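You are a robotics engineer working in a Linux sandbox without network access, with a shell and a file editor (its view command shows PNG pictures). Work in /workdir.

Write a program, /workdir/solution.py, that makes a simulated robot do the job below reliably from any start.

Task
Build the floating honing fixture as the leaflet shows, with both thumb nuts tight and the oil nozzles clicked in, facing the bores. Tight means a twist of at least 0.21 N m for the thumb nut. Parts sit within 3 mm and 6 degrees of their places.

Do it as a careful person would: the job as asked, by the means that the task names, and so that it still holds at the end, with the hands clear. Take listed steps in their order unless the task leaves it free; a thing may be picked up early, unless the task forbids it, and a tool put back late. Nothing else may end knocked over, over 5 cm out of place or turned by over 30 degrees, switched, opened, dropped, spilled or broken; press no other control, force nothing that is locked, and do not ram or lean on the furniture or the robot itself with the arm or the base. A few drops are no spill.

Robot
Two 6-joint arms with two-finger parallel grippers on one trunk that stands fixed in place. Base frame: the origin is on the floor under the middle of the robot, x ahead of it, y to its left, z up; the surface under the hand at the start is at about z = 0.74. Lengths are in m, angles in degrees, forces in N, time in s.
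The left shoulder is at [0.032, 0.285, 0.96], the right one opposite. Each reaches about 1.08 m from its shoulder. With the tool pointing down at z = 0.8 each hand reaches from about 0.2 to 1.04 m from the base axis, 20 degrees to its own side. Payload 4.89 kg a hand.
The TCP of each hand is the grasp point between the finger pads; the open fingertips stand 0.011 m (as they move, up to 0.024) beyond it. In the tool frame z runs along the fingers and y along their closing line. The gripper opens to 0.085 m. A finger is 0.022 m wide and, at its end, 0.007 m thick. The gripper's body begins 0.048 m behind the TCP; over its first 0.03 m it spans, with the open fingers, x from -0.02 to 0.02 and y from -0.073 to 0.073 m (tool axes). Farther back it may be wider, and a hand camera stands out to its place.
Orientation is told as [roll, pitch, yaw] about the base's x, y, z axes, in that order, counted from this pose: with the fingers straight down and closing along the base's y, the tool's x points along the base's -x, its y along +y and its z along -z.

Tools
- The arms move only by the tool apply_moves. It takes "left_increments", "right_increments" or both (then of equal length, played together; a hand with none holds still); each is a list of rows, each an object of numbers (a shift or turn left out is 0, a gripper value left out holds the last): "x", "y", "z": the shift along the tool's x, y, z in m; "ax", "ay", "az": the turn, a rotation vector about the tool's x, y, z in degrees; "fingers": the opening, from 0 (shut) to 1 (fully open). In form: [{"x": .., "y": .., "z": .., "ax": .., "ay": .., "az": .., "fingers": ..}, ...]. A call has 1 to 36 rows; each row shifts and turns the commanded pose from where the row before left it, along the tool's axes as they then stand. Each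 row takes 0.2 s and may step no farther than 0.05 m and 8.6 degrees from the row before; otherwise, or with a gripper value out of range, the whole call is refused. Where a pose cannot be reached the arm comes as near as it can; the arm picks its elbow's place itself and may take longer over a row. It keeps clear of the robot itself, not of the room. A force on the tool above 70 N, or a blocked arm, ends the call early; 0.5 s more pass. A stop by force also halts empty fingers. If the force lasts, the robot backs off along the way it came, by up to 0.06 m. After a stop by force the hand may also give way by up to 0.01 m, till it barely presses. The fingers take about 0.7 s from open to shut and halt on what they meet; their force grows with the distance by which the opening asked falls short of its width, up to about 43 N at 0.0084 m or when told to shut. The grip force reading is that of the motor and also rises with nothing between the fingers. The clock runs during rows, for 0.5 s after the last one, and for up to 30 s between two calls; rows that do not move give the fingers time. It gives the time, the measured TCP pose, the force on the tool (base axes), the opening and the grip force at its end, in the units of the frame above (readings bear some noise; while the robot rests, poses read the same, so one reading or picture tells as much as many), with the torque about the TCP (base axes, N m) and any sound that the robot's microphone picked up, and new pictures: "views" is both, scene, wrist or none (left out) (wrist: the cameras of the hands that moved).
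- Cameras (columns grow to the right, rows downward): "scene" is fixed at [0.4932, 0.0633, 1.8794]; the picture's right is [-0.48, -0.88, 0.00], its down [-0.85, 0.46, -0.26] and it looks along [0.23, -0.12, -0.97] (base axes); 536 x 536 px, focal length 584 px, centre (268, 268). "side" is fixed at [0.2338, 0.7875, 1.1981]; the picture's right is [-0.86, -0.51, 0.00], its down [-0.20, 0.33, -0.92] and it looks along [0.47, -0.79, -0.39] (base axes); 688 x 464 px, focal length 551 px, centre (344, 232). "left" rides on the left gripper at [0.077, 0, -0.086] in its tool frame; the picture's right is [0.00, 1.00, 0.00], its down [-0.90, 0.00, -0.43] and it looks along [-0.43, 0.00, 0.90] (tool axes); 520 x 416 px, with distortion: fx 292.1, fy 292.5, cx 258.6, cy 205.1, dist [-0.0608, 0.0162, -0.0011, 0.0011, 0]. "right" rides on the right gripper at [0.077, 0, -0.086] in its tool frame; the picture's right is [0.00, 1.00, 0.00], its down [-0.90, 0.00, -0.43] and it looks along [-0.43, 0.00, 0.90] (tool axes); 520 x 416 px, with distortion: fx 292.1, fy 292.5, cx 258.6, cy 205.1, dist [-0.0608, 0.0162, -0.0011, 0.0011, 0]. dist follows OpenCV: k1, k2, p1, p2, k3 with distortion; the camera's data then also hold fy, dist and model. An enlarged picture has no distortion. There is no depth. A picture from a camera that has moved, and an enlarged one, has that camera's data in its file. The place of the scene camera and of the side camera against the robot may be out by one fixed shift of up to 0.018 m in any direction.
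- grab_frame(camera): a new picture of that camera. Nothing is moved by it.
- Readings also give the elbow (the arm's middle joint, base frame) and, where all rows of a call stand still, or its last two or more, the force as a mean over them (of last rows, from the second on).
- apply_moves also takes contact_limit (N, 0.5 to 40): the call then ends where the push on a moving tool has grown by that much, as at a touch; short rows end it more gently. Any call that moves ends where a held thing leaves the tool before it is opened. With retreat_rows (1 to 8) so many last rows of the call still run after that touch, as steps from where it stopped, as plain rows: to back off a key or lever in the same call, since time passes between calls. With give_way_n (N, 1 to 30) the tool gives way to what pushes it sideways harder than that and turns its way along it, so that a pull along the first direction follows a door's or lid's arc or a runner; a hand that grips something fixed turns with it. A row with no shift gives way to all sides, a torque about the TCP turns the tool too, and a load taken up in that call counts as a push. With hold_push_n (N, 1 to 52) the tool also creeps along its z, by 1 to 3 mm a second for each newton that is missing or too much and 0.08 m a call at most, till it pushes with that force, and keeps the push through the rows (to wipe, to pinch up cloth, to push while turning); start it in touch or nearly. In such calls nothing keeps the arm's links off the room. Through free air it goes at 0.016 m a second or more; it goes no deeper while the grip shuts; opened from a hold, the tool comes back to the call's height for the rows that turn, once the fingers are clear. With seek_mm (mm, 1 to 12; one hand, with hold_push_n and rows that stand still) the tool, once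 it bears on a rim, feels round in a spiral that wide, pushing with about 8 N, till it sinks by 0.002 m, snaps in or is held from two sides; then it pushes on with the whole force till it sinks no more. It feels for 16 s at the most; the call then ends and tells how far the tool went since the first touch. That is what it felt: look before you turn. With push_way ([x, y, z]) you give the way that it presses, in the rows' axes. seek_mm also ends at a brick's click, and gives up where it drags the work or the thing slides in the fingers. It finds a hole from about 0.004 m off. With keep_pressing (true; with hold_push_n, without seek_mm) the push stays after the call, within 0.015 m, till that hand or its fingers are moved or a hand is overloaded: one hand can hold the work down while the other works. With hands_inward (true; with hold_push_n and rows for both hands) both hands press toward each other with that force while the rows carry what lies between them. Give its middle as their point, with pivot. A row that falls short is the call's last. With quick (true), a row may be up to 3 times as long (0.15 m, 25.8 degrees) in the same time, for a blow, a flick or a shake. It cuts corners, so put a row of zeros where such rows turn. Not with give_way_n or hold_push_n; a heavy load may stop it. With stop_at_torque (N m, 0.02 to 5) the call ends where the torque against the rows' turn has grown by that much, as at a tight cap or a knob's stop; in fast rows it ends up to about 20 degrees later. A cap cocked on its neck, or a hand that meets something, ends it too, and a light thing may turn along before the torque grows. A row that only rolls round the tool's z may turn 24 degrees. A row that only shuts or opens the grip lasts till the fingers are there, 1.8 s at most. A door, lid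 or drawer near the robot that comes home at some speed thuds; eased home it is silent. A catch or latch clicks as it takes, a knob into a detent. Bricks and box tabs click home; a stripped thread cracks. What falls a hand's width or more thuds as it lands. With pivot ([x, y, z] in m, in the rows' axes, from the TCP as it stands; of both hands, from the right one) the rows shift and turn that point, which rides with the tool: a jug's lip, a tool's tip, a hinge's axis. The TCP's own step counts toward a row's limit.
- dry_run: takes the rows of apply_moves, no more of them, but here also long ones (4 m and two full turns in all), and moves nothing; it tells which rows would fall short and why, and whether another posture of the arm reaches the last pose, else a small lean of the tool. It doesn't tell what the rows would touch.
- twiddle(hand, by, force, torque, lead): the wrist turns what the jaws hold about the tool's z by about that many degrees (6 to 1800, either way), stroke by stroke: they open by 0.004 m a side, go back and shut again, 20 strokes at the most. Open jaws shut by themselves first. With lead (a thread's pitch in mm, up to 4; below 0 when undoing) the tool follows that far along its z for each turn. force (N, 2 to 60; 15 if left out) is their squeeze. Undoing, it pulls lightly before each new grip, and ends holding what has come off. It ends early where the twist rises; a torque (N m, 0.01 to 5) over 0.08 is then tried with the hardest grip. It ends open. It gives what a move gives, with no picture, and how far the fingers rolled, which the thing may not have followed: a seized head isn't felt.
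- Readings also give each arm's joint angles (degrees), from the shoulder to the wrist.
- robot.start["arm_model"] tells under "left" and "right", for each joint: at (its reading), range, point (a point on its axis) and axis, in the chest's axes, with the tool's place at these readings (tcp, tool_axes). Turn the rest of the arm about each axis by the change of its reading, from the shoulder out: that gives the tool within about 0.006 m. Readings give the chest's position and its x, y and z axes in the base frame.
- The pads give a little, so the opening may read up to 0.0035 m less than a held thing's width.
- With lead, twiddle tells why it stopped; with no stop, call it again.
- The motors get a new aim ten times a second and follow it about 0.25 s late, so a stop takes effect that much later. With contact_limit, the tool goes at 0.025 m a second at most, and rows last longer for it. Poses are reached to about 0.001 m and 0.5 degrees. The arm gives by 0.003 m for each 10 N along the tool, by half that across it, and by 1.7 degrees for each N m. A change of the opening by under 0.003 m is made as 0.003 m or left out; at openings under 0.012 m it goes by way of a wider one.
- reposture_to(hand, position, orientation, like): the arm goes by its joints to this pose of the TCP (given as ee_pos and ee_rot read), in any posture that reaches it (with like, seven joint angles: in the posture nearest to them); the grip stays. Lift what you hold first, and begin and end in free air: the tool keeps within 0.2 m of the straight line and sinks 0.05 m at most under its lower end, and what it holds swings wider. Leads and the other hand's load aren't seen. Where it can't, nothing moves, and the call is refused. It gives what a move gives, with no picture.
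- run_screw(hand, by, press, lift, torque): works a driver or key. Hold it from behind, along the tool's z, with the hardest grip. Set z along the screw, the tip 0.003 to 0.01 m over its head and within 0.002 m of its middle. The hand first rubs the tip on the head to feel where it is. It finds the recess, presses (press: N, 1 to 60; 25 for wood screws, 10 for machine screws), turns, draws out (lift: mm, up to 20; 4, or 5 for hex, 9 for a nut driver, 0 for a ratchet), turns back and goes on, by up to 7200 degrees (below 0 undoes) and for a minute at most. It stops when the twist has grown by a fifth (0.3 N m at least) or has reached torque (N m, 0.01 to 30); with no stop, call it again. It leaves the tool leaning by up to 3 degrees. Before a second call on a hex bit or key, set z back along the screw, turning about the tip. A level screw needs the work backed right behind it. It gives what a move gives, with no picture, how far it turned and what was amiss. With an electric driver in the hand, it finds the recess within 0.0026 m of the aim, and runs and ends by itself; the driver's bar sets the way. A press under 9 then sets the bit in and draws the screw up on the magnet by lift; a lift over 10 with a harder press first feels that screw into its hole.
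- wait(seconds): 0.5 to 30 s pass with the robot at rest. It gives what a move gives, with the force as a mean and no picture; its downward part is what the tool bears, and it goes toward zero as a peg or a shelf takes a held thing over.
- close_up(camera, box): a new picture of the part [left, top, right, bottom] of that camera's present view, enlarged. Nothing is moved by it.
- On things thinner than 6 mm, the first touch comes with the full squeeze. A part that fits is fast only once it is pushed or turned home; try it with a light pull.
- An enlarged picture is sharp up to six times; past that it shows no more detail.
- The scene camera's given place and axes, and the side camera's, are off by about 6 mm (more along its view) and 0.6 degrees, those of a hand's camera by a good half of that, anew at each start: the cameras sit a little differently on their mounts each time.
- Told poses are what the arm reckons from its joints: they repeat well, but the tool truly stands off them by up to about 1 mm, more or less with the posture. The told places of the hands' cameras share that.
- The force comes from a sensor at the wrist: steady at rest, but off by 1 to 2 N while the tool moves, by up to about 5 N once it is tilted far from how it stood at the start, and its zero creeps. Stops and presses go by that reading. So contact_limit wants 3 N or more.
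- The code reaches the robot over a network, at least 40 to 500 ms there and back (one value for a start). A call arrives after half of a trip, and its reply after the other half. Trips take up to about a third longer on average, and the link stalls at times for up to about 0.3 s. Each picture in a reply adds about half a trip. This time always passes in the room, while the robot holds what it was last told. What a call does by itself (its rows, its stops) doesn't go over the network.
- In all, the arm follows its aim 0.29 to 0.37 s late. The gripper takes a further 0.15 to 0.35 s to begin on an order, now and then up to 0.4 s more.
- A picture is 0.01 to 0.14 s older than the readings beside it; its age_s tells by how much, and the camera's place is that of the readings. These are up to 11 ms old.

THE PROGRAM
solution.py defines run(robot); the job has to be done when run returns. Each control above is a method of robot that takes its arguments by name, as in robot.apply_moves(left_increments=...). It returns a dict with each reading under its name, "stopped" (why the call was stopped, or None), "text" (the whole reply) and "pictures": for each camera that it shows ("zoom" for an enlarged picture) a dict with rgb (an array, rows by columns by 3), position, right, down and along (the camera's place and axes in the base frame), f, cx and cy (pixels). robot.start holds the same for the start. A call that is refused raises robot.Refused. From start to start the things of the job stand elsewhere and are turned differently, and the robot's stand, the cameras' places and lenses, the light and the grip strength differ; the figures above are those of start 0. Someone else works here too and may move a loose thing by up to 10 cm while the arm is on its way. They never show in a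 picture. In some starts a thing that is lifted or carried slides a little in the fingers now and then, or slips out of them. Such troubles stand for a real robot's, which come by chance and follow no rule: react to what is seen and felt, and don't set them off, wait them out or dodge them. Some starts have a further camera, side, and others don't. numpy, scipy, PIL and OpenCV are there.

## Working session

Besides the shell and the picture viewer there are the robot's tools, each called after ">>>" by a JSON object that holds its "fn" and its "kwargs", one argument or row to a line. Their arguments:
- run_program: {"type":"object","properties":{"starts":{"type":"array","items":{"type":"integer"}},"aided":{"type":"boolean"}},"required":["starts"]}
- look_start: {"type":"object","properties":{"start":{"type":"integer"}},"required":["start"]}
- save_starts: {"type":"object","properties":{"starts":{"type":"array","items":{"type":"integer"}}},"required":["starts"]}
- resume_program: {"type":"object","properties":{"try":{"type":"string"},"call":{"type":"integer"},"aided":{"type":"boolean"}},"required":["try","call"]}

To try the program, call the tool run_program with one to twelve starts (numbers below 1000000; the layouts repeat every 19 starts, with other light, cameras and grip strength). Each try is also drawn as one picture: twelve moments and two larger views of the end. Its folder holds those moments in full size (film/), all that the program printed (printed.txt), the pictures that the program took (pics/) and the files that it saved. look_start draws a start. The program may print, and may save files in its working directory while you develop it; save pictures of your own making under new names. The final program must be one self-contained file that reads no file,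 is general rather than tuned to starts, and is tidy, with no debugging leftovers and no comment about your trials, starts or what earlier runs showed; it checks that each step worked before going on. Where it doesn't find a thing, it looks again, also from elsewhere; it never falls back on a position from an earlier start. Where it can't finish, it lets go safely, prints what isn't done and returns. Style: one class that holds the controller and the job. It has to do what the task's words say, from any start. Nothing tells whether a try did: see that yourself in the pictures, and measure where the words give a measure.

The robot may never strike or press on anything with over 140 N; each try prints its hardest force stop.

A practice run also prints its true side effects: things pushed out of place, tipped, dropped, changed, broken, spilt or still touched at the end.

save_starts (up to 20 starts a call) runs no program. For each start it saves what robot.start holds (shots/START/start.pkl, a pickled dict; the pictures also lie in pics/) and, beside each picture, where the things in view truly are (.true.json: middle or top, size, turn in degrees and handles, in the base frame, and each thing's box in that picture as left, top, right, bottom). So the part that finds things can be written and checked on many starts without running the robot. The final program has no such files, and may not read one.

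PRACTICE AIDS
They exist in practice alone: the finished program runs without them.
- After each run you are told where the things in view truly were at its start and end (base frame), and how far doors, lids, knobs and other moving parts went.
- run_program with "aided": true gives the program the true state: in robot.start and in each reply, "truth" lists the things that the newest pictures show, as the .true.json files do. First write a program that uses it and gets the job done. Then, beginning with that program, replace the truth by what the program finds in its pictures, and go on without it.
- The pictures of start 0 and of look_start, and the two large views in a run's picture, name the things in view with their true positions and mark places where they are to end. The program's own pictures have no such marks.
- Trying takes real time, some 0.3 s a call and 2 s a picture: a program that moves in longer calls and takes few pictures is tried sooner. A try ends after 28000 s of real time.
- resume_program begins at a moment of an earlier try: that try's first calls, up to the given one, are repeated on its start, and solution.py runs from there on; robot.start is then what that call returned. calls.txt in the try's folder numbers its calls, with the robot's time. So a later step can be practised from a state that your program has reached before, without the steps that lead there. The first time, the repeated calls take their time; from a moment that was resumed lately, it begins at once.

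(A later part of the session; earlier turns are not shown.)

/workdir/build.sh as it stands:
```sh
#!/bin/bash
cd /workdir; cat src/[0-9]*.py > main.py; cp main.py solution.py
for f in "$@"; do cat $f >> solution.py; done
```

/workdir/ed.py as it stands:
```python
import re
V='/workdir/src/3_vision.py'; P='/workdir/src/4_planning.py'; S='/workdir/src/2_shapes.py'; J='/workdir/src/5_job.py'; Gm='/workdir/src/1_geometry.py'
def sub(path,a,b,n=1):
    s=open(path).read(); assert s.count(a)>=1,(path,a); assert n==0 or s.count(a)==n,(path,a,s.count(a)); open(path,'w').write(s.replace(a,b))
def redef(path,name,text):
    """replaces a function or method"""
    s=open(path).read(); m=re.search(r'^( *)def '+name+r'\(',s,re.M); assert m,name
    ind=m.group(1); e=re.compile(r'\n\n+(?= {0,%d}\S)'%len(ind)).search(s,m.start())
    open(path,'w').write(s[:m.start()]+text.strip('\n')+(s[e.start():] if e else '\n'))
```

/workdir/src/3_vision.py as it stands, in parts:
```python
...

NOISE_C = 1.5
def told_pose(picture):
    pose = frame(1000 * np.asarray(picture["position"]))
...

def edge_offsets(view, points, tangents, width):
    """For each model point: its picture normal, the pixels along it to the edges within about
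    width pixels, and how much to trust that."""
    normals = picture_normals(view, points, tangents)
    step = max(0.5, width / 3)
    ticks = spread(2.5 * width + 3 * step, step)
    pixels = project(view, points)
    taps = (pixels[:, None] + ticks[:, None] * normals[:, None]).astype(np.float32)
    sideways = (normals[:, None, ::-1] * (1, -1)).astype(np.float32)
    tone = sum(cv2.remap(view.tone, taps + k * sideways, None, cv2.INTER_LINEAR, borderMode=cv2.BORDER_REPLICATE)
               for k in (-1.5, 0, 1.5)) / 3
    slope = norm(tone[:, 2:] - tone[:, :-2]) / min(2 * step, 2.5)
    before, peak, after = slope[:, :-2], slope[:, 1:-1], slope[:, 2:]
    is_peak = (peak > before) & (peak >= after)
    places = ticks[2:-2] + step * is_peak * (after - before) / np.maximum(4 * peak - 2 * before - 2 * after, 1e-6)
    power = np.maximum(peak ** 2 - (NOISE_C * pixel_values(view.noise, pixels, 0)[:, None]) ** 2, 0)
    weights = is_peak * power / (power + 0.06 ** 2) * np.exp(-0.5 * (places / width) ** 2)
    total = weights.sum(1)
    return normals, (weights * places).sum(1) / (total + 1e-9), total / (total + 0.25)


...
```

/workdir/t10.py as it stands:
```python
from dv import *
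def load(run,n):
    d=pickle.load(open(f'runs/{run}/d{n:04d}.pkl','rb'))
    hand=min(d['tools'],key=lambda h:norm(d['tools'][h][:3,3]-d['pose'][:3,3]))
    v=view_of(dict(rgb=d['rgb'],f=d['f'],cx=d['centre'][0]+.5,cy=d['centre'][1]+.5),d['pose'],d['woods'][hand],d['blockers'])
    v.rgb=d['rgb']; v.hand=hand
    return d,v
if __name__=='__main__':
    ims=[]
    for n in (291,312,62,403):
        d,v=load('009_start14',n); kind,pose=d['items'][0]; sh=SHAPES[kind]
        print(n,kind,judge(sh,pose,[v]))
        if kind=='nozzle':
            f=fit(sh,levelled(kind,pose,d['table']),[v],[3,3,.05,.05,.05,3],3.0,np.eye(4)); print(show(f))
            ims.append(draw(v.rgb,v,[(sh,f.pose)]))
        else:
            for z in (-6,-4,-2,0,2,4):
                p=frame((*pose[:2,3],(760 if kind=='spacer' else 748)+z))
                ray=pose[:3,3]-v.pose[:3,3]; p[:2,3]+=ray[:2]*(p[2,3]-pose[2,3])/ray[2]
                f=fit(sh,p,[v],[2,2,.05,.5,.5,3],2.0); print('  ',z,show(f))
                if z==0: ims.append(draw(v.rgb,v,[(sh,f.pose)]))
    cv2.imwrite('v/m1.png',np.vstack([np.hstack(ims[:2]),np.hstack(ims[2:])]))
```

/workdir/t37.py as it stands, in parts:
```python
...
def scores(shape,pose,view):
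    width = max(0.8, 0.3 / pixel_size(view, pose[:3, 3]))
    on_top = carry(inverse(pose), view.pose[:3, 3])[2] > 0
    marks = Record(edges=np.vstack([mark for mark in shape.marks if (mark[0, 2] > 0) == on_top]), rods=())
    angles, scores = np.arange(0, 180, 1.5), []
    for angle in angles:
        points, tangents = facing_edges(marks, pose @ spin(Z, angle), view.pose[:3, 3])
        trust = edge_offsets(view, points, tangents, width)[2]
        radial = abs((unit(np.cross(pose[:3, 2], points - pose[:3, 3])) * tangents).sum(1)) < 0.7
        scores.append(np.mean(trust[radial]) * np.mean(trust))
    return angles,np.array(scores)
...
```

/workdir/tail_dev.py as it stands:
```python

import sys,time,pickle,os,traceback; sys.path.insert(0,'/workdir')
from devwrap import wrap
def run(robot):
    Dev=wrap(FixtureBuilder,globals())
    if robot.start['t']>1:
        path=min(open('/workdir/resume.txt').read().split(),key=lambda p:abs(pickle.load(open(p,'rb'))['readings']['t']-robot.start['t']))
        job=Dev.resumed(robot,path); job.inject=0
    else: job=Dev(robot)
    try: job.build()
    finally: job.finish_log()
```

```bash
cd /workdir; cat > e15.py <<'EOF'
from ed import *
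sub(V,'''def edge_offsets(view, points, tangents, width):
    """For each model point: its picture normal, the pixels along it to the edges within about
    width pixels, and how much to trust that."""''','''def edge_offsets(view, points, tangents, width, faint=0.06):
    """For each model point: its picture normal, the pixels along it to the edges within about
    width pixels, and how much to trust that. An edge whose slope is just faint counts half."""''')
sub(V,'power / (power + 0.06 ** 2)','power / (power + faint ** 2)')
sub(V,'NOISE_C = 1.5\n','')
sub(V,'NOISE_C * pixel','1.5 * pixel')
EOF
python3 e15.py; ./build.sh tail_dev.py; for f in 0.15 0.3; do sed "s/tangents, width)\[2\]/tangents, width, $f)[2]/; s/L\[:8\]+/L[:3]+/" t37.py > t37b.py; echo faint $f; python3 t37b.py | grep -v skip; done
```

```text
faint 0.15
nest 131 min merit 0.78
  ratio 0.53 best 0.56 at 0.0 016_start99 223 merit 0.90
  ratio 0.48 best 0.58 at -7.5 022_start141 124 merit 0.87
  ratio 0.47 best 0.62 at 0.0 021_start130 179 merit 0.87
  ratio 0.42 best 0.59 at -28.5 022_start141 217 merit 0.87
  ratio 0.41 best 0.52 at -67.5 022_start141 195 merit 0.80
  ratio 0.41 best 0.55 at 28.5 022_start141 191 merit 0.85
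  ratio 0.40 best 0.54 at -16.5 022_start141 193 merit 0.78
  ratio 0.39 best 0.54 at -24.0 016_start112 203 merit 0.84
float ring 122 min merit 0.80
  ratio 0.30 best 0.59 at 0.0 021_start126 112 merit 0.84
  ratio 0.24 best 0.54 at 0.0 016_start99 124 merit 0.89
  ratio 0.24 best 0.58 at 0.0 016_start97 126 merit 0.90
faint 0.3
nest 131 min merit 0.78
  ratio 0.43 best 0.48 at 0.0 016_start99 223 merit 0.90
  ratio 0.41 best 0.46 at 0.0 022_start138 163 merit 0.84
  ratio 0.41 best 0.47 at 0.0 022_start138 166 merit 0.84
  ratio 0.38 best 0.53 at -28.5 022_start141 217 merit 0.87
  ratio 0.35 best 0.49 at 28.5 022_start141 191 merit 0.85
  ratio 0.34 best 0.48 at -24.0 016_start112 203 merit 0.84
  ratio 0.33 best 0.46 at -67.5 022_start141 195 merit 0.80
  ratio 0.33 best 0.48 at -16.5 022_start141 193 merit 0.78
float ring 122 min merit 0.80
  ratio 0.25 best 0.54 at 0.0 021_start126 112 merit 0.84
  ratio 0.21 best 0.41 at 0.0 016_start99 124 merit 0.89
  ratio 0.20 best 0.46 at 0.0 022_start137 152 merit 0.90
```

```bash
cd /workdir && wc -l src/*.py && cat build.sh && cat src/1_geometry.py src/2_shapes.py
```

```text
   153 src/1_geometry.py
   217 src/2_shapes.py
   391 src/3_vision.py
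   506 src/4_planning.py
   786 src/5_job.py
  2053 total
#!/bin/bash
cd /workdir; cat src/[0-9]*.py > main.py; cp main.py solution.py
for f in "$@"; do cat $f >> solution.py; done
"""Builds the floating honing fixture that the leaflet shows.

Parts are found by their colours and located by fitting their outlines to camera pictures. Grips
are chosen by a search that knows the reach of the arms and the shape of the hands.
Lengths are in millimetres, angles in degrees; a pose is a 4 x 4 matrix in the base frame.
"""
from functools import lru_cache
from itertools import product
from types import SimpleNamespace as Record

import cv2
import numpy as np
from scipy.spatial.transform import Rotation

# ---------------------------------------------------------------------------------------------
# Poses and solids
# ---------------------------------------------------------------------------------------------

X, Y, Z = np.eye(3)


def frame(at=(0, 0, 0), turn=(0, 0, 0)):
    """The pose at a point, turned by a rotation vector."""
    pose = np.eye(4)
    pose[:3, :3] = cv2.Rodrigues(np.radians(np.array(turn, float)))[0]
    pose[:3, 3] = at
    return pose


def spin(axis, angle):
    return frame(turn=np.multiply(axis, angle))


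def inverse(pose):
    result = np.eye(4)
    result[:3, :3] = pose[:3, :3].T
    result[:3, 3] = -pose[:3, 3] @ pose[:3, :3]
    return result


def carry(pose, points):
    return np.asarray(points, float) @ pose[:3, :3].T + pose[:3, 3]


def shifted(pose, by):
    return frame(by) @ pose


def turned_about(pose, turn, pivot):
    return frame(pivot, turn) @ shifted(pose, -np.asarray(pivot))


def turn_of(pose):
    return Rotation.from_matrix(pose[:3, :3]).as_rotvec(degrees=True)


def apart(pose, other):
    """How far two poses are apart, a degree counting as two millimetres."""
    cosine = np.clip(((pose[:3, :3] * other[:3, :3]).sum() - 1) / 2, -1, 1)
    return max(norm(pose[:3, 3] - other[:3, 3]), 2 * np.degrees(np.arccos(cosine)))


def norm(vectors):
    return np.linalg.norm(vectors, axis=-1)


def unit(vectors):
    return np.asarray(vectors, float) / np.maximum(norm(vectors), 1e-9)[..., None]


def angle_between(a, b):
    return np.degrees(np.arctan2(norm(np.cross(a, b)), np.dot(a, b)))


def swing(a, b):
    """The shortest turn that takes direction a to direction b."""
    return unit(np.cross(a, b)) * angle_between(a, b)


def wrapped(angle, period=360.0):
    return (angle + period / 2) % period - period / 2


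def heading(direction):
    return np.degrees(np.arctan2(direction[1], direction[0]))


def spread(reach, step):
    """Evenly spaced values from -reach to reach, zero among them."""
    count = int(reach / step)
    return np.arange(-count, count + 1) * float(step)


def grid(xs, ys, zs=(0.0,)):
    return np.stack(np.meshgrid(xs, ys, zs, indexing="ij"), -1).reshape(-1, 3).astype(float)


def box(low, high, pose=np.eye(4)):
    return pose, np.array(low, float), np.array(high, float)


def tube(inner, outer, bottom, top, pose=np.eye(4)):
    """A solid round the z axis of its pose; its bounds are (radius, height)."""
    return pose, np.array([inner or -outer, bottom], float), np.array([outer, top], float)


def along(start, end):
    """The pose at start whose z axis points to end, and the length between them."""
    way = np.subtract(end, start)
    return frame(start, swing(Z, way + 1e-6 * Y)), norm(way)


def rod(start, end, radius):
    pose, length = along(start, end)
    return tube(0, radius, 0, length, pose)


def placed(solids, pose):
    return [(pose @ own, low, high) for own, low, high in solids]


def distance(solids, points):
    """Signed distance of each point from the nearest of the solids."""
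    nearest = np.full(len(points), 1e3)
    for pose, low, high in solids:
        local = (points - pose[:3, 3]) @ pose[:3, :3]
        if len(low) == 2:
            local = np.column_stack([np.hypot(local[:, 0], local[:, 1]), local[:, 2]])
        beyond = np.maximum(low - local, local - high).T
        outside = np.sqrt((np.maximum(beyond, 0) ** 2).sum(0))
        nearest = np.minimum(nearest, outside + np.minimum(np.maximum.reduce(beyond), 0))
    return nearest


def shell(solids, gap):
    """Points on the surfaces of the solids, about gap apart."""
    clouds = []
    for pose, low, high in solids:
        if len(low) == 2:
            low = np.maximum(low, [0, -np.inf])
        ticks = [np.linspace(a, b, int(np.ceil((b - a) / gap)) + 1) for a, b in zip(low, high)]
        nodes = np.stack(np.meshgrid(*ticks), -1).reshape(-1, len(low))
        nodes = nodes[((nodes == low) | (nodes == high)).any(1)]
        if len(low) == 2:
            nodes = np.vstack([r * spokes(1 + int(6.3 * r / gap)) + z * Z for r, z in nodes])
        clouds.append(carry(pose, nodes))
    return np.vstack(clouds)


def spokes(count):
    angles = (np.arange(count) + 0.5) * 2 * np.pi / count
    return np.column_stack([np.cos(angles), np.sin(angles), np.zeros(count)])


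# ---------------------------------------------------------------------------------------------
# What the things look like
#
# edges: rows of (point, tangent, normal of one face, normal of the other face)
# rods: (start, end, radius at start, radius at end), seen by their two outlines
# skin: rows of (point, normal, colour)
# ---------------------------------------------------------------------------------------------

OTHER, WOOD, GREY, BLUE, ORANGE, BRASS = 0, 1, 2, 4, 8, 16


def rows_of(*columns):
    return np.hstack(np.broadcast_arrays(*[np.atleast_2d(column) for column in columns])).astype(float)


def tinted(points, normals, colour):
    return np.column_stack([rows_of(points, normals), np.full(len(points), colour)])


def circles(profile, centre=(0, 0, 0), gap=3.0):
    """Edges at the inner corners of a (radius, height) profile that runs up the outside first."""
    faces = unit(np.diff(profile, axis=0))
    edges = []
    for (radius, height), before, after in zip(profile[1:-1], faces, faces[1:]):
        out = spokes(max(20, int(6.3 * radius / gap)))
        edges.append(rows_of(radius * out + height * Z + centre, np.cross(Z, out),
                             before[1] * out - before[0] * Z, after[1] * out - after[0] * Z))
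    return np.vstack(edges)


def line(start, end, normal, other_normal, gap=3.0):
    way = np.subtract(end, start)
    count = max(3, int(norm(way) / gap))
    return rows_of(start + (np.arange(count)[:, None] + 0.5) / count * way, unit(way), normal, other_normal)


def rectangle(x0, x1, y0, y1, height, gap=3.0):
    corners = np.array([(x0, y0, height), (x1, y0, height), (x1, y1, height), (x0, y1, height)], float)
    return np.vstack([line(a, b, Z, unit(np.cross(b - a, Z)), gap)
                      for a, b in zip(corners, np.roll(corners, -1, 0))])


def countersink(x, y, height, radius, chamfer):
    profile = [(radius + 5, height), (radius + chamfer, height), (radius, height - chamfer), (radius, height - 5)]
    return circles(profile, (x, y, 0), 2.0)


def surround(edges, gap):
    """Skin that asks for bare table just outside a rectangle."""
    return tinted((edges[:, :3] + gap * edges[:, 9:])[::3], Z, WOOD)


def shape_of(edges, skin, solids, rods=(), middle=None, **more):
    cloud = shell(solids, 2.0)
    middle = (cloud.min(0) + cloud.max(0)) / 2 if middle is None else middle
    return Record(edges=np.vstack(edges), skin=np.vstack(skin), solids=solids, rods=rods, cloud=cloud,
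                  middle=middle, extent=norm(cloud - middle).max(), **more)


def lathe_skin(profile, colour):
    skin = []
    for a, b in zip(np.array(profile, float), np.array(profile[1:], float)):
        length, face, out = norm(b - a), unit(b - a), spokes(24)
        if length >= 2:
            for share in (np.arange(np.ceil(length / 6)) + 0.5) / np.ceil(length / 6):
                radius, height = a + share * (b - a)
                skin.append(tinted(radius * out + height * Z, face[1] * out - face[0] * Z, colour))
    return np.vstack(skin)


def lathe_part(profile, colour, solids, marks=()):
    closed = profile + profile[:2]
    walls = [((0, 0, a[1]), (0, 0, b[1]), a[0], b[0]) for a, b in zip(profile, profile[1:])
             if a[0] == b[0] and b[1] > a[1]]
    radius, height = np.max(profile, axis=0)
    return shape_of([circles(closed), *marks], [lathe_skin(closed[:-1], colour)], solids, walls,
                    colour=colour, radius=radius, height=height, marks=marks)


def unmarked(shape):
    """A round part without the edges that depend on how it is turned."""
    marks = sum(map(len, getattr(shape, "marks", ())))
    return Record(**{**vars(shape), "edges": shape.edges[:len(shape.edges) - marks]})


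def washer(inner, outer, height, inner_chamfer, outer_chamfer):
    i, o = inner_chamfer, outer_chamfer
    return [(outer - o, 0), (outer, o), (outer, height - o), (outer - o, height),
            (inner + i, height), (inner, height - i), (inner, i), (inner + i, 0)]


def plain_part(inner, outer, height, colour):
    return lathe_part(washer(inner, outer, height, 0.95, 0.9), colour, [tube(inner, outer, 0, height)])


def slots(way, inner, outer):
    """The rims of the two slots across the underside of a ring."""
    side = np.cross(Z, way) * 4.3
    return [line(s * (inner + 1) * way + t * side, s * (outer - 1.3) * way + t * side, -Z, -Z, 0.5)
            for s, t in product((-1, 1), repeat=2)]


def ring_shape():
    """The tabs lie along x, the slots under the ring along y."""
    tabs = [rectangle(a, b, -3, 3, 16, 1.0) for a, b in ((19.7, 26.4), (-26.4, -19.7))]
    flanks = [line((s * 20.3, t * 4, height), (s * 26, t * 4, height), t * Y, normal, 1.0)
              for s in (-1, 1) for t in (-1, 1) for height, normal in ((15, unit(t * Y + Z)), (12, t * Y))]
    solids = [tube(19.4, 27, 0, 12), box((19.5, -4, 12), (26.5, 4, 16)), box((-26.5, -4, 12), (-19.5, 4, 16))]
    return lathe_part(washer(19.4, 27, 12, 0.85, 0.6), BRASS, solids, tabs + flanks + slots(Y, 19.1, 27))


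def nest_shape():
    """The white marks, and the slots under them, lie along x."""
    profile = [(26, 0), (27, 1), (27, 17), (26, 18), (23.75, 18), (22.45, 16.7), (22.45, 10.1),
               (15.55, 10.1), (14.7, 9.25), (14.7, 0)]
    marks = [rectangle(a, b, -1.6, 1.6, 18, 0.5) for a, b in ((23.6, 25.8), (-25.8, -23.6))]
    solids = [tube(15, 27, 0, 10), tube(22.3, 27, 8, 18)]
    return lathe_part(profile, GREY, solids, marks + slots(X, 15, 27))


def nut_shape():
    profile = [(8.4, 0), (9, 0.6), (9, 6), (15.2, 6), (15.8, 6.7), (15.8, 19.3), (15.2, 20),
               (5.4, 20), (4.2, 18.8), (4.2, 0)]
    return lathe_part(profile, GREY, [tube(4.2, 9, 0, 8), tube(4.2, 16, 6, 20)])


def nozzle_shape():
    """It stands on the tip of its pin, with the spout along x."""
    stem = [(0, 0), (2.9, 0), (3.9, 1), (3.9, 10), (5.85, 10), (6.85, 11), (6.85, 73.5)]
    head = [(6.85, 73.5), (7, 73.5), (8, 74.5), (8, 91), (7, 92), (0, 92)]
    root, bend, tip = np.array([(8.5, 0, 83.5), (16, 0, 81.35), (30.2, 0, 77.45)])
    rods = [(a * Z, b * Z, radius, radius) for a, b, radius in ((1, 10, 3.9), (11.5, 73.5, 6.85), (75, 91, 8))]
    rods += [(root, bend, 4.35, 4.35), (bend, tip, 4.35, 2.0)]
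    axis, length = along(bend, tip)
    spout = carry(axis, np.vstack([(4.6 - 2.4 * share) * spokes(24) + share * length * Z
                                   for share in np.linspace(0.2, 0.95, 16)]))
    skin = [lathe_skin(stem, BRASS), lathe_skin(head, ORANGE)]
    skin += [tinted(np.linspace(root, tip, 19)[1:-2] + 2 * side, side, ORANGE) for side in (Y, -Y, Z)]
    solids = [tube(0, 4, 0, 12), tube(0, 7, 10, 76), tube(0, 8, 74, 92), rod(root, bend, 4.4), rod(bend, tip, 2.8)]
    return shape_of([circles(stem + head[1:], gap=2.0)], skin, solids, rods, 46 * Z, colour=ORANGE, spout=spout)


def bridge_shape():
    """It lies along y, like the base plate."""
    outline = rectangle(-23.6, 23.6, -107.6, 107.6, 12, 2.0)
    holes = [countersink(0, s * y, 12, r, 1.0) for y, r in ((BORE_Y, 15.5), (STUD_Y, 4.5)) for s in (-1, 1)]
    foot = rectangle(-24, 24, -108, 108, 0.4, 4.0)
    foot[:, 6:9] = foot[:, 9:]
    face = np.vstack([grid((-20, 20), spread(104, 8), (12,)), grid(spread(14, 7), (-72, -10, 0, 10, 72), (12,))])
    return shape_of([outline, foot, *holes], [tinted(face, Z, BLUE)], [box((-24, -108, 0), (24, 108, 12))],
                    colour=BLUE, height=12)


def plate_shape():
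    """The origin lies on the top face between the bores; x points to the nozzle holes."""
    outline = rectangle(-45, 70, -125, 125, 0)
    edges, rods, solids = [outline], [], [box((-45, -125, -PLATE_HEIGHT), (70, 125, 0))]
    for s in (-1, 1):
        edges += [countersink(0, s * BORE_Y, 0, 18.7, 1.3), countersink(NOZZLE_X, s * BORE_Y, 0, 4.3, 1.0)]
        rods.append(((0, s * STUD_Y, 3), (0, s * STUD_Y, 50), 4, 4))
        solids.append(tube(0, 4, 0, STUD_HEIGHT, frame((0, s * STUD_Y, 0))))
        solids += [tube(0, 6, 0, 5, frame((x, s * 113, 0))) for x in (-33, 58)]
        solids += [box((-4, -3, 0), (4, 3, 4), frame((0, s * BORE_Y + key, 0))) for key in (-24, 24)]
    skin = [tinted(grid((-36, 30, 62), spread(105, 15)), Z, GREY), surround(outline, 22)]
    return shape_of(edges, skin, solids, rods)


def rest_shape():
    outline = rectangle(-25, 25, -85, 85, 3)
    bars = [(s * 68 - 6, s * 68 + 6) for s in (-1, 1)]
    solids = [box((-25, -85, 0), (25, 85, 3))] + [box((-25, a, 0), (25, b, 16)) for a, b in bars]
    skin = [tinted(grid((-16, 0, 16), spread(72, 12), (3,)), Z, GREY), surround(outline, 14)]
    return shape_of([outline] + [rectangle(-25, 25, a, b, 16) for a, b in bars], skin, solids)


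def holder_shape():
    outline = rectangle(-15, 15, -45, 45, 15)
    edges = [outline, rectangle(-12, 12, 45, 67, 3), rectangle(-12, 12, -67, -45, 3)]
    solids = [box((-15, -45, 0), (15, 45, 15)), box((-12, -67, 0), (12, 67, 3))]
    solids += [tube(0, 5, 0, 7, frame((0, s * 56, 0))) for s in (-1, 1)]
    skin = [tinted(grid((-8, 8), spread(60, 10), (9,)), Z, GREY), surround(rectangle(-15, 15, -67, 67, 3), 14)]
    return shape_of(edges, skin, solids)


def leaflet_shape():
    """The board leans back from its lower edge, which lies along y."""
    lean = frame((0, 0, 12), -58.5 * Y)
    outline = rectangle(0, 297, -210, 210, 0, 8.0)
    edges = np.hstack([carry(lean, outline[:, :3])] + [outline[:, i:i + 3] @ lean[:3, :3].T for i in (3, 6, 9)])
    margin = carry(lean, np.vstack([grid((8,), spread(200, 20)), grid(range(20, 200, 20), (-202, 202))]))
    outside = np.vstack([grid((-14,), spread(200, 20)), grid((0, 15), (-235, 235))])
    skin = [tinted(margin, lean[:3, 2], GREY), tinted(outside, Z, WOOD)]
    solids = [box((-10, -216, -2), (303, 216, 0), lean)]
    return shape_of([edges], skin, solids)


PLATE_HEIGHT, STUD_HEIGHT = 20.0, 66.0
BORE_Y, STUD_Y, NOZZLE_X = 37.0, 92.0, 50.0

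SHAPES = {
    "guide sleeve": plain_part(14.5, 18.5, 19, BRASS),
    "float ring": ring_shape(),
    "nest": nest_shape(),
    "bushing": plain_part(14.0, 22, 20, GREY),
    "spacer": plain_part(4.3, 10, 43, GREY),
    "bridge": bridge_shape(),
    "thumb nut": nut_shape(),
    "nozzle": nozzle_shape(),
    "plate": plate_shape(),
    "rest": rest_shape(),
    "holder": holder_shape(),
    "leaflet": leaflet_shape(),
}

ONE_WAY_UP = ("float ring", "nest", "thumb nut")
NOZZLE_SIDES = [spin(X, side * 89.1) @ spin(Z, -side * 10) for side in (1, -1)]
```

```bash
cd /workdir && cat src/3_vision.py | head -420
```

```text
# ---------------------------------------------------------------------------------------------
# Pictures
# ---------------------------------------------------------------------------------------------


def told_pose(picture):
    pose = frame(1000 * np.asarray(picture["position"]))
    axes = np.column_stack([picture["right"], picture["down"], picture["along"]])
    pose[:3, :3] = Rotation.from_matrix(axes).as_matrix()
    return pose


def mosaic(tiles):
    """One picture from equally enlarged parts of a camera's view."""
    centre = np.max([(tile["cx"], tile["cy"]) for tile in tiles], axis=0)
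    corners = np.rint([centre - (tile["cx"], tile["cy"]) for tile in tiles]).astype(int)
    height, width = tiles[0]["rgb"].shape[:2]
    rgb = np.zeros((corners[:, 1].max() + height, corners[:, 0].max() + width, 3), np.uint8)
    for tile, (left, top) in zip(tiles, corners):
        rgb[top:top + height, left:left + width] = tile["rgb"]
    return dict(tiles[0], rgb=rgb, cx=centre[0], cy=centre[1])


def chroma_of(rgb):
    """Log ratios red to green and green to blue: they change little with shade and exposure."""
    logs = np.log(cv2.GaussianBlur(rgb.astype(np.float32), (0, 0), 0.8) + 4)
    return np.dstack([logs[..., 0] - logs[..., 1], logs[..., 1] - logs[..., 2]])


def wood_chroma(rgb):
    """The commonest warm chroma in a picture that shows much of the bench."""
    values = chroma_of(rgb)[rgb.max(2) < 250]
    values = values[values[:, 1] > np.percentile(values[:, 1], 90) - 0.1]
    return np.median(values, axis=0)


def colours_of(rgb, wood):
    """Colour flags for each pixel; glare may be either metal."""
    red, yellow = np.moveaxis(chroma_of(rgb) - wood, 2, 0)
    tests = [(red < -0.33) & (yellow < -0.36),
             (red > 0.3) & (red > 0.85 * yellow),
             (yellow > 0.14) | (yellow - red > 0.19),
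             red + yellow < -0.24,
             (abs(red) < 0.12) & (abs(yellow) < 0.16)]
    glare = (BRASS | GREY) * (rgb[..., 1] > 238)
    return (np.select(tests, [BLUE, ORANGE, BRASS, GREY, WOOD], OTHER) | glare).astype(np.uint8)


def has_colour(view, points, colours):
    return pixel_values(view.colours, project(view, points), OTHER) & colours > 0


def colour_match(view, points, colours):
    """Like has_colour, but brass that shines in the colour of the wood counts for something."""
    seen = pixel_values(view.colours, project(view, points), OTHER)
    return np.maximum(seen & colours > 0, 0.4 * ((seen == WOOD) & (colours == BRASS)))


def view_of(picture, pose, wood, blockers=()):
    """A distortion-free picture, made ready for measuring. blockers are solids that hide things;
    noise is the slope of tone that the camera's grain alone makes at each pixel."""
    logs = np.log(cv2.GaussianBlur(picture["rgb"].astype(np.float32), (0, 0), 0.6) + 12)
    tone = logs @ np.array([[0.33, 1.6, 0], [0.34, -1.6, 1.2], [0.33, 0, -1.2]], np.float32)
    level = np.exp(cv2.GaussianBlur(tone[..., 0], (0, 0), 2))
    noise = np.median(norm(tone[::4, 2:] - tone[::4, :-2]) / 2 * level[::4, 1:-1]) / level
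    return Record(pose=pose, f=picture["f"], centre=np.array([picture["cx"], picture["cy"]]) - 0.5,
                  tone=tone, noise=noise, colours=colours_of(picture["rgb"], wood), blockers=list(blockers),
                  claimed=np.zeros(logs.shape[:2], np.uint8), grains={})


def project(view, points):
    local = carry(inverse(view.pose), points)
    return view.centre + view.f * local[..., :2] / np.maximum(local[..., 2:], 1.0)


def in_picture(view, pixels, margin=1):
    height, width = view.colours.shape
    return ((pixels >= margin) & (pixels < (width - 1 - margin, height - 1 - margin))).all(-1)


def pixel_values(image, pixels, fill):
    column, row = np.moveaxis(np.rint(pixels).astype(int), -1, 0)
    inside = (column >= 0) & (row >= 0) & (column < image.shape[1]) & (row < image.shape[0])
    values = image[row * inside, column * inside]
    values[~inside] = fill
    return values


def pixel_size(view, point):
    return max(carry(inverse(view.pose), point)[2], 1.0) / view.f


def unhidden(points, eye, solids):
    """Which of the points are seen from the eye, past the solids."""
    ways, lengths = unit(eye - points), np.minimum(norm(eye - points) - 25, 400)
    gone, seen = np.full(len(points), 1.0), np.ones(len(points), bool)
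    for _ in range(24):
        open_rays = np.flatnonzero(seen & (gone < lengths))
        if not len(open_rays):
            break
        gaps = distance(solids, points[open_rays] + gone[open_rays, None] * ways[open_rays])
        seen[open_rays] = gaps > -0.6
        gone[open_rays] += np.maximum(gaps, 0) + 1.2
    return seen


def facing_edges(shape, pose, eye):
    """Points and tangents, in the base frame, of the edges and outlines that face the eye."""
    eye = carry(inverse(pose), eye)
    sight = unit(eye - shape.edges[:, :3])
    facing = np.maximum((sight * shape.edges[:, 6:9]).sum(1), (sight * shape.edges[:, 9:]).sum(1)) > 0.05
    edges = [shape.edges[facing]]
    for start, end, first, last in shape.rods:
        axis = unit(np.subtract(end, start))
        across = eye - start - np.dot(eye - start, axis) * axis
        if norm(across) > 1.3 * max(first, last):
            cosine = max(first, last) / norm(across)
            for side in (-1, 1):
                out = cosine * unit(across) + side * np.sqrt(1 - cosine ** 2) * np.cross(axis, unit(across))
                edges.append(line(start + first * out, end + last * out, out, out, 1.5))
    edges = np.vstack(edges)
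    return carry(pose, edges[:, :3]), edges[:, 3:6] @ pose[:3, :3].T


def facing_skin(shape, pose, eye):
    """Skin points that show their own colour, and not the mirrored table, with these colours."""
    points, normals = carry(pose, shape.skin[:, :3]), shape.skin[:, 3:6] @ pose[:3, :3].T
    sight = unit(eye - points)
    cosine = (sight * normals).sum(1)
    shown = (cosine > 0.3) & (2 * cosine * normals[:, 2] - sight[:, 2] > -0.2)
    return points[shown], shape.skin[shown, 6].astype(np.uint8)


def picture_normals(view, points, tangents):
    ways = unit(project(view, points + 0.1 * tangents) - project(view, points))
    return np.column_stack([-ways[:, 1], ways[:, 0]])


def grain_of(view, pixels):
    """Edge directions, as doubled angles, of the picture shrunk by about that many pixels."""
    level = max(0, round(2 * np.log2(pixels)))
    if level not in view.grains:
        scale = 2 ** (-level / 2)
        small = cv2.resize(view.tone, None, fx=scale, fy=scale, interpolation=cv2.INTER_AREA)
        du, dv = (cv2.Sobel(small, cv2.CV_32F, *order, scale=1 / 8) for order in ((1, 0), (0, 1)))
        uu, uv, vv = (du * du).sum(2), (du * dv).sum(2), (dv * dv).sum(2)
        fresh = 1 - cv2.resize(view.claimed.astype(np.float32), small.shape[1::-1], interpolation=cv2.INTER_AREA)
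        doubled = np.dstack([uu - vv, 2 * uv]) * (fresh / (uu + vv + 0.08 ** 2))[..., None]
        view.grains[level] = cv2.GaussianBlur(doubled, (0, 0), 0.6), scale
    return view.grains[level]


def scan(shape, pose, shifts, view, blur):
    """How well the shape matches the picture at each shift of the pose, to within about blur."""
    eye = view.pose[:3, 3]
    centred = shifted(pose, shifts.mean(0))
    shifts = (shifts - shifts.mean(0))[:, None]
    points, tangents = (part[::1 + len(part) // 200] for part in facing_edges(shape, centred, eye))
    skin, colours = (part[::1 + len(part) // 100] for part in facing_skin(shape, centred, eye))
    if not len(points) or not len(skin):
        return np.zeros(len(shifts))
    nu, nv = picture_normals(view, points, tangents).T
    grain, scale = grain_of(view, blur / pixel_size(view, centred[:3, 3]))
    seen = pixel_values(grain, (project(view, points + shifts) + 0.5) * scale - 0.5, 0)
    lined_up = (seen[..., 0] * (nu * nu - nv * nv) + seen[..., 1] * 2 * nu * nv).mean(1)
    coloured = colour_match(view, skin + shifts, colours).mean(1)
    return np.maximum(lined_up, 0) * (0.15 + 0.85 * coloured)


def visible_edges(shape, pose, view):
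    points, tangents = facing_edges(shape, pose, view.pose[:3, 3])
    pixels = project(view, points)
    keep = in_picture(view, pixels, 3) & (pixel_values(view.claimed, pixels, 0) == 0)
    keep[keep] = unhidden(points[keep], view.pose[:3, 3], placed(shape.solids, pose) + view.blockers)
    return carry(inverse(pose), points[keep]), tangents[keep] @ pose[:3, :3]


def edge_offsets(view, points, tangents, width, faint=0.06):
    """For each model point: its picture normal, the pixels along it to the edges within about
    width pixels, and how much to trust that. An edge whose slope is just faint counts half."""
    normals = picture_normals(view, points, tangents)
    step = max(0.5, width / 3)
    ticks = spread(2.5 * width + 3 * step, step)
    pixels = project(view, points)
    taps = (pixels[:, None] + ticks[:, None] * normals[:, None]).astype(np.float32)
    sideways = (normals[:, None, ::-1] * (1, -1)).astype(np.float32)
    tone = sum(cv2.remap(view.tone, taps + k * sideways, None, cv2.INTER_LINEAR, borderMode=cv2.BORDER_REPLICATE)
               for k in (-1.5, 0, 1.5)) / 3
    slope = norm(tone[:, 2:] - tone[:, :-2]) / min(2 * step, 2.5)
    before, peak, after = slope[:, :-2], slope[:, 1:-1], slope[:, 2:]
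    is_peak = (peak > before) & (peak >= after)
    places = ticks[2:-2] + step * is_peak * (after - before) / np.maximum(4 * peak - 2 * before - 2 * after, 1e-6)
    power = np.maximum(peak ** 2 - (1.5 * pixel_values(view.noise, pixels, 0)[:, None]) ** 2, 0)
    weights = is_peak * power / (power + faint ** 2) * np.exp(-0.5 * (places / width) ** 2)
    total = weights.sum(1)
    return normals, (weights * places).sum(1) / (total + 1e-9), total / (total + 0.25)


def fit(shape, pose, views, slack, blur=1.5, axes=None, mount_slack=None):
    """Moves the pose till the shape's edges lie on those in the views.

    slack tells how far it may be off, along and about the axes (its own if left out). With
    mount_slack, one common error of the views' cameras is fitted as well, and taken out of them.
    """
    axes = (pose if axes is None else axes)[:3, :3]
    stiffness = 1 / np.concatenate([slack, mount_slack or [1e-4] * 6]) ** 2
    start, pivot, cameras = pose, carry(pose, shape.middle), [view.pose for view in views]
    finest = [max(0.9 * pixel_size(view, pivot), 0.15) for view in views]
    change = np.zeros(12)
    for stage, width in enumerate(np.geomspace(blur, min(*finest, blur), 6)):
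        if stage % 3 == 0:
            models = [visible_edges(shape, pose, view) for view in views]
        for _ in range(3):
            matrix, pull = np.diag(stiffness), -stiffness * change
            for view, (points, tangents), fine in zip(views, models, finest):
                if len(points):
                    points, tangents = carry(pose, points), tangents @ pose[:3, :3].T
                    pixels = max(width, fine) / pixel_size(view, pivot)
                    normals, offsets, trust = edge_offsets(view, points, tangents, pixels)
                    local = carry(inverse(view.pose), points)
                    depth = local[:, 2:]
                    sight = np.hstack([normals, -(normals * local[:, :2]).sum(1)[:, None] / depth]) * view.f / depth
                    push = sight @ view.pose[:3, :3].T @ axes
                    arm = (points - carry(pose, shape.middle)) @ axes
                    rates = np.hstack([push, np.radians(np.cross(arm, push)),
                                       -sight, -np.radians(np.cross(local, sight))])
                    weighted = rates.T * trust / (2 * pixels) ** 2
                    matrix += weighted @ rates
                    pull += 1.4 * weighted @ offsets
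            change += np.linalg.solve(matrix, pull)
            pose = shifted(turned_about(start, axes @ change[3:6], pivot), axes @ change[:3])
            if mount_slack:
                for view, camera in zip(views, cameras):
                    view.pose = camera @ frame(change[6:9], change[9:])
    return Record(pose=pose, mount=frame(change[6:9], change[9:]), **judge(shape, pose, views))


def judge(shape, pose, views):
    """The shares of the visible edges and skin that the views bear out, and of the edges in sight."""
    trusts, matches, facing = [[0.0]], [[False]], 1
    for view in views:
        eye = view.pose[:3, 3]
        points, tangents = visible_edges(shape, pose, view)
        facing += len(facing_edges(shape, pose, eye)[0])
        if len(points):
            width = max(0.7, 0.2 / pixel_size(view, pose[:3, 3]))
            trusts.append(edge_offsets(view, carry(pose, points), tangents @ pose[:3, :3].T, width)[2])
        skin, colours = facing_skin(shape, pose, eye)
        keep = in_picture(view, project(view, skin)) & unhidden(skin, eye, placed(shape.solids, pose) + view.blockers)
        matches.append(colour_match(view, skin[keep], colours[keep]))
    trusts = np.concatenate(trusts)
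    support, colour = np.mean(trusts) / 0.8, np.mean(np.concatenate(matches))
    return dict(support=support, colour=colour, sight=len(trusts) / facing, merit=support * (0.3 + 0.7 * colour))


def search(shape, poses, shifts, view, blur, slack, tries=2, axes=None):
    """Scans the poses at all shifts and fits the most promising ones; gives the fits, best first."""
    if not len(shifts):
        return []
    scores = np.zeros((len(poses), len(shifts)))
    cell = max(60, 0.2 * norm(view.pose[:3, 3] - shifts.mean(0) - poses[0][:3, 3]))
    cells = np.unique((shifts - shifts.min(0)) // cell, axis=0, return_inverse=True)[1]
    for index in range(cells.max() + 1):
        scores[:, cells == index] = [scan(shape, pose, shifts[cells == index], view, blur) for pose in poses]
    fits, least = [], 0.35 * scores.max()
    while len(fits) < tries and scores.max() > least:
        which, where = np.unravel_index(scores.argmax(), scores.shape)
        fits.append(fit(shape, shifted(poses[which], shifts[where]), [view], slack, blur, axes))
        alike = [norm(turn_of(inverse(poses[which]) @ pose)) < 20 for pose in poses]
        scores[np.ix_(alike, norm(shifts - shifts[where]) < 4 * blur)] = 0
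    return sorted(fits, key=lambda result: -result.merit)


def spots_of(view, colour, area, lift, radius, least):
    """The points of the area over which, at that lift, the colour has at least that share."""
    if not len(area):
        return area
    size = 1 + 2 * int(radius / pixel_size(view, area.mean(0)))
    shares = cv2.blur((view.colours & colour > 0).astype(np.float32), (size, size))
    return area[pixel_values(shares, project(view, area + lift * Z), 0) > least]


def blank(view, cloud, shape):
    """Wipes a shape's colours from the view where its cloud lies, so that they are not found twice."""
    pixels = project(view, cloud)
    column, row = np.rint(pixels[in_picture(view, pixels)]).astype(int).T
    mask = np.zeros_like(view.colours)
    mask[row, column] = np.bitwise_or.reduce(shape.skin[:, 6].astype(np.uint8))
    size = 1 + 2 * int(1.5 / pixel_size(view, cloud.mean(0)))
    view.colours &= ~cv2.dilate(mask, np.ones((size, size)))


def claim(view, shapes_and_poses, margin):
    """Marks the edges of known things in the view, so that they bear out nothing else."""
    claimed = view.claimed.copy()
    for shape, pose in shapes_and_poses:
        points, tangents = visible_edges(shape, pose, view)
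        ends = [project(view, carry(pose, points + side * 2 * tangents)) for side in (-1, 1)]
        thickness = int(np.clip(2 * margin / pixel_size(view, pose[:3, 3]), 2, 60))
        cv2.polylines(claimed, list(np.rint(np.stack(ends, 1)).astype(np.int32)), False, 1, thickness)
    view.claimed, view.grains = claimed, {}


def turn_to_marks(shape, pose, view):
    """Turns a round part about its axis till its tabs, marks or slots match."""
    width = max(0.8, 0.3 / pixel_size(view, pose[:3, 3]))
    on_top = carry(inverse(pose), view.pose[:3, 3])[2] > 0
    marks = Record(edges=np.vstack([mark for mark in shape.marks if (mark[0, 2] > 0) == on_top]), rods=())
    angles, scores = np.arange(0, 180, 1.5), []
    for angle in angles:
        points, tangents = facing_edges(marks, pose @ spin(Z, angle), view.pose[:3, 3])
        trust = edge_offsets(view, points, tangents, width)[2]
        radial = abs((unit(np.cross(pose[:3, 2], points - pose[:3, 3])) * tangents).sum(1)) < 0.7
        scores.append(np.mean(trust[radial]) * np.mean(trust))
    return pose @ spin(Z, angles[np.argmax(scores)])


def turn_to_spout(pose, view):
    """Turns a nozzle about its axis till its spout matches: finely where it is seen from beyond
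    its head, and from the side only if the spout is clearly elsewhere."""
    eye = carry(inverse(pose), view.pose[:3, 3])
    from_top = eye[2] > 92 + 2 * abs(eye[1])
    angles = spread(40, 0.5) if from_top else np.arange(0, 360, 15)
    spouts = np.array([carry(spin(Z, angle), SHAPES["nozzle"].spout) for angle in angles])
    orange = has_colour(view, carry(pose, spouts), ORANGE)
    if from_top:
        shares = orange.mean(1)
        return pose @ spin(Z, np.median(angles[shares >= 0.85 * shares.max()]))
    beside_head = norm(np.cross(spouts - 83 * Z, unit(eye - 83 * Z))) > 10
    scores = (beside_head * (2 * orange - 1)).mean(1) + 0.01 * spouts.mean(1) @ pose[2, :3]
    return pose if scores[0] > scores.max() - 0.6 else pose @ spin(Z, angles[scores.argmax()])


def laid(shape, pose):
    """The pose moved so that the shape is over the origin and rests on z = 0."""
    return shifted(pose, -carry(pose, shape.middle) * (1, 1, 0) - carry(pose, shape.cloud)[:, 2].min() * Z)


def resting_poses(kind, manner):
    """The ways in which a part is on a flat top: "standing" as it is laid out, "lying" on any of
    its sides, or "leaning" on something."""
    shape = SHAPES[kind]
    if kind == "nozzle":
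        pitches, step = ((-35, -15, 15, 35), 9) if manner == "leaning" else ((0,), 6)
        return [frame(8 * Z, yaw * Z) @ spin(X, pitch) @ side @ frame(-83 * Z)
                for side, pitch, yaw in product(NOZZLE_SIDES, pitches, range(0, 360, step))]
    if kind == "bridge":
        leans = [(8, 0, 0), (16, 0, 0), (0, 25, 0)] if manner == "leaning" else [(0, 0, 0)]
        poses = [spin(Z, yaw) @ frame(turn=lean) for lean in leans for yaw in range(0, 360 if any(lean) else 180, 4)]
    else:
        tilts = {"standing": (0,), "lying": (0, 90, 180), "leaning": (17, 34, 51, 70, 110, 135, 160)}[manner]
        poses = [spin(Z, yaw) @ spin(X, tilt) for tilt in tilts if tilt <= 90 or kind in ONE_WAY_UP
                 for yaw in np.linspace(0, 360, 1 + int(25 * np.sin(np.radians(tilt))), endpoint=False)]
    return [laid(shape, pose) for pose in poses]


def find_parts(kind, view, area, manner):
    """Fits of all that looks like a part of this kind on the area, a set of points 2 mm apart."""
    shape, poses = unmarked(SHAPES[kind]), resting_poses(kind, manner)
    if kind == "bridge" or manner == "leaning":
        area = area[((area[:, :2] - area[0, :2]) % 4 == 0).all(1)]
    if kind == "bridge":
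        return search(shape, poses, spots_of(view, BLUE, area, 12, 45, 0.3), view, 5.0, [8, 8, 12, 12, 15, 5], 3)
    if kind == "nozzle":
        fits = search(shape, poses, spots_of(view, ORANGE, area, 8, 5, 0.7), view, 3.0, [5, 5, 5, 6, 6, 12], 6)
        in_holes = [frame(-6 * Z, yaw * Z) for yaw in range(0, 360, 12)]
        spots = spots_of(view, ORANGE, area[area[:, 2] > area[:, 2].min() + 9], 80, 5, 0.7)
        return fits + search(shape, in_holes, spots, view, 3.0, [4, 4, 3, 2, 2, 8])
    spots = spots_of(view, shape.colour, area, shape.height / 2, shape.radius, 0.15 if manner == "standing" else 0.06)
    blur, slack = (3.0, [4, 4, 3, 9, 9, 4]) if manner == "leaning" else (2.0, [3, 3, 2, 4, 4, 4])
    return search(shape, poses, spots, view, blur, slack, 6)


def find_again(kind, view, pose):
    """Fits of a part that is somewhere near a pose, however it may lie."""
    shape = unmarked(SHAPES[kind])
    anchor = 83 * Z if kind == "nozzle" else shape.middle
    poses = resting_poses(kind, "lying") + resting_poses(kind, "leaning")
    poses = [shifted(each, carry(pose, anchor) - carry(each, anchor)) for each in poses]
    shifts = grid(spread(28, 3.5), spread(28, 3.5), (-24, -12, 0, 12, 24, 36))
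    if kind in ("nozzle", "bridge"):
        shifts = shifts[has_colour(view, carry(pose, anchor) + shifts, shape.colour)]
    fits = search(shape, poses, shifts, view, 3.5, [4, 4, 8, 10, 10, 10], 8, np.eye(4))
    return [fit(shape, found.pose, [view], [2, 2, 4, 5, 5, 5], 1.5, np.eye(4)) for found in fits[:4]]


def find_plate(view, table):
    area = grid(range(480, 1100, 5), range(-450, 451, 5), (table + PLATE_HEIGHT,))
    return search(SHAPES["plate"], [spin(Z, yaw) for yaw in spread(60, 4)], spots_of(view, GREY, area, 0, 50, 0.6),
                  view, 5.0, [8, 8, 15, 0.5, 0.5, 4], 3)
```

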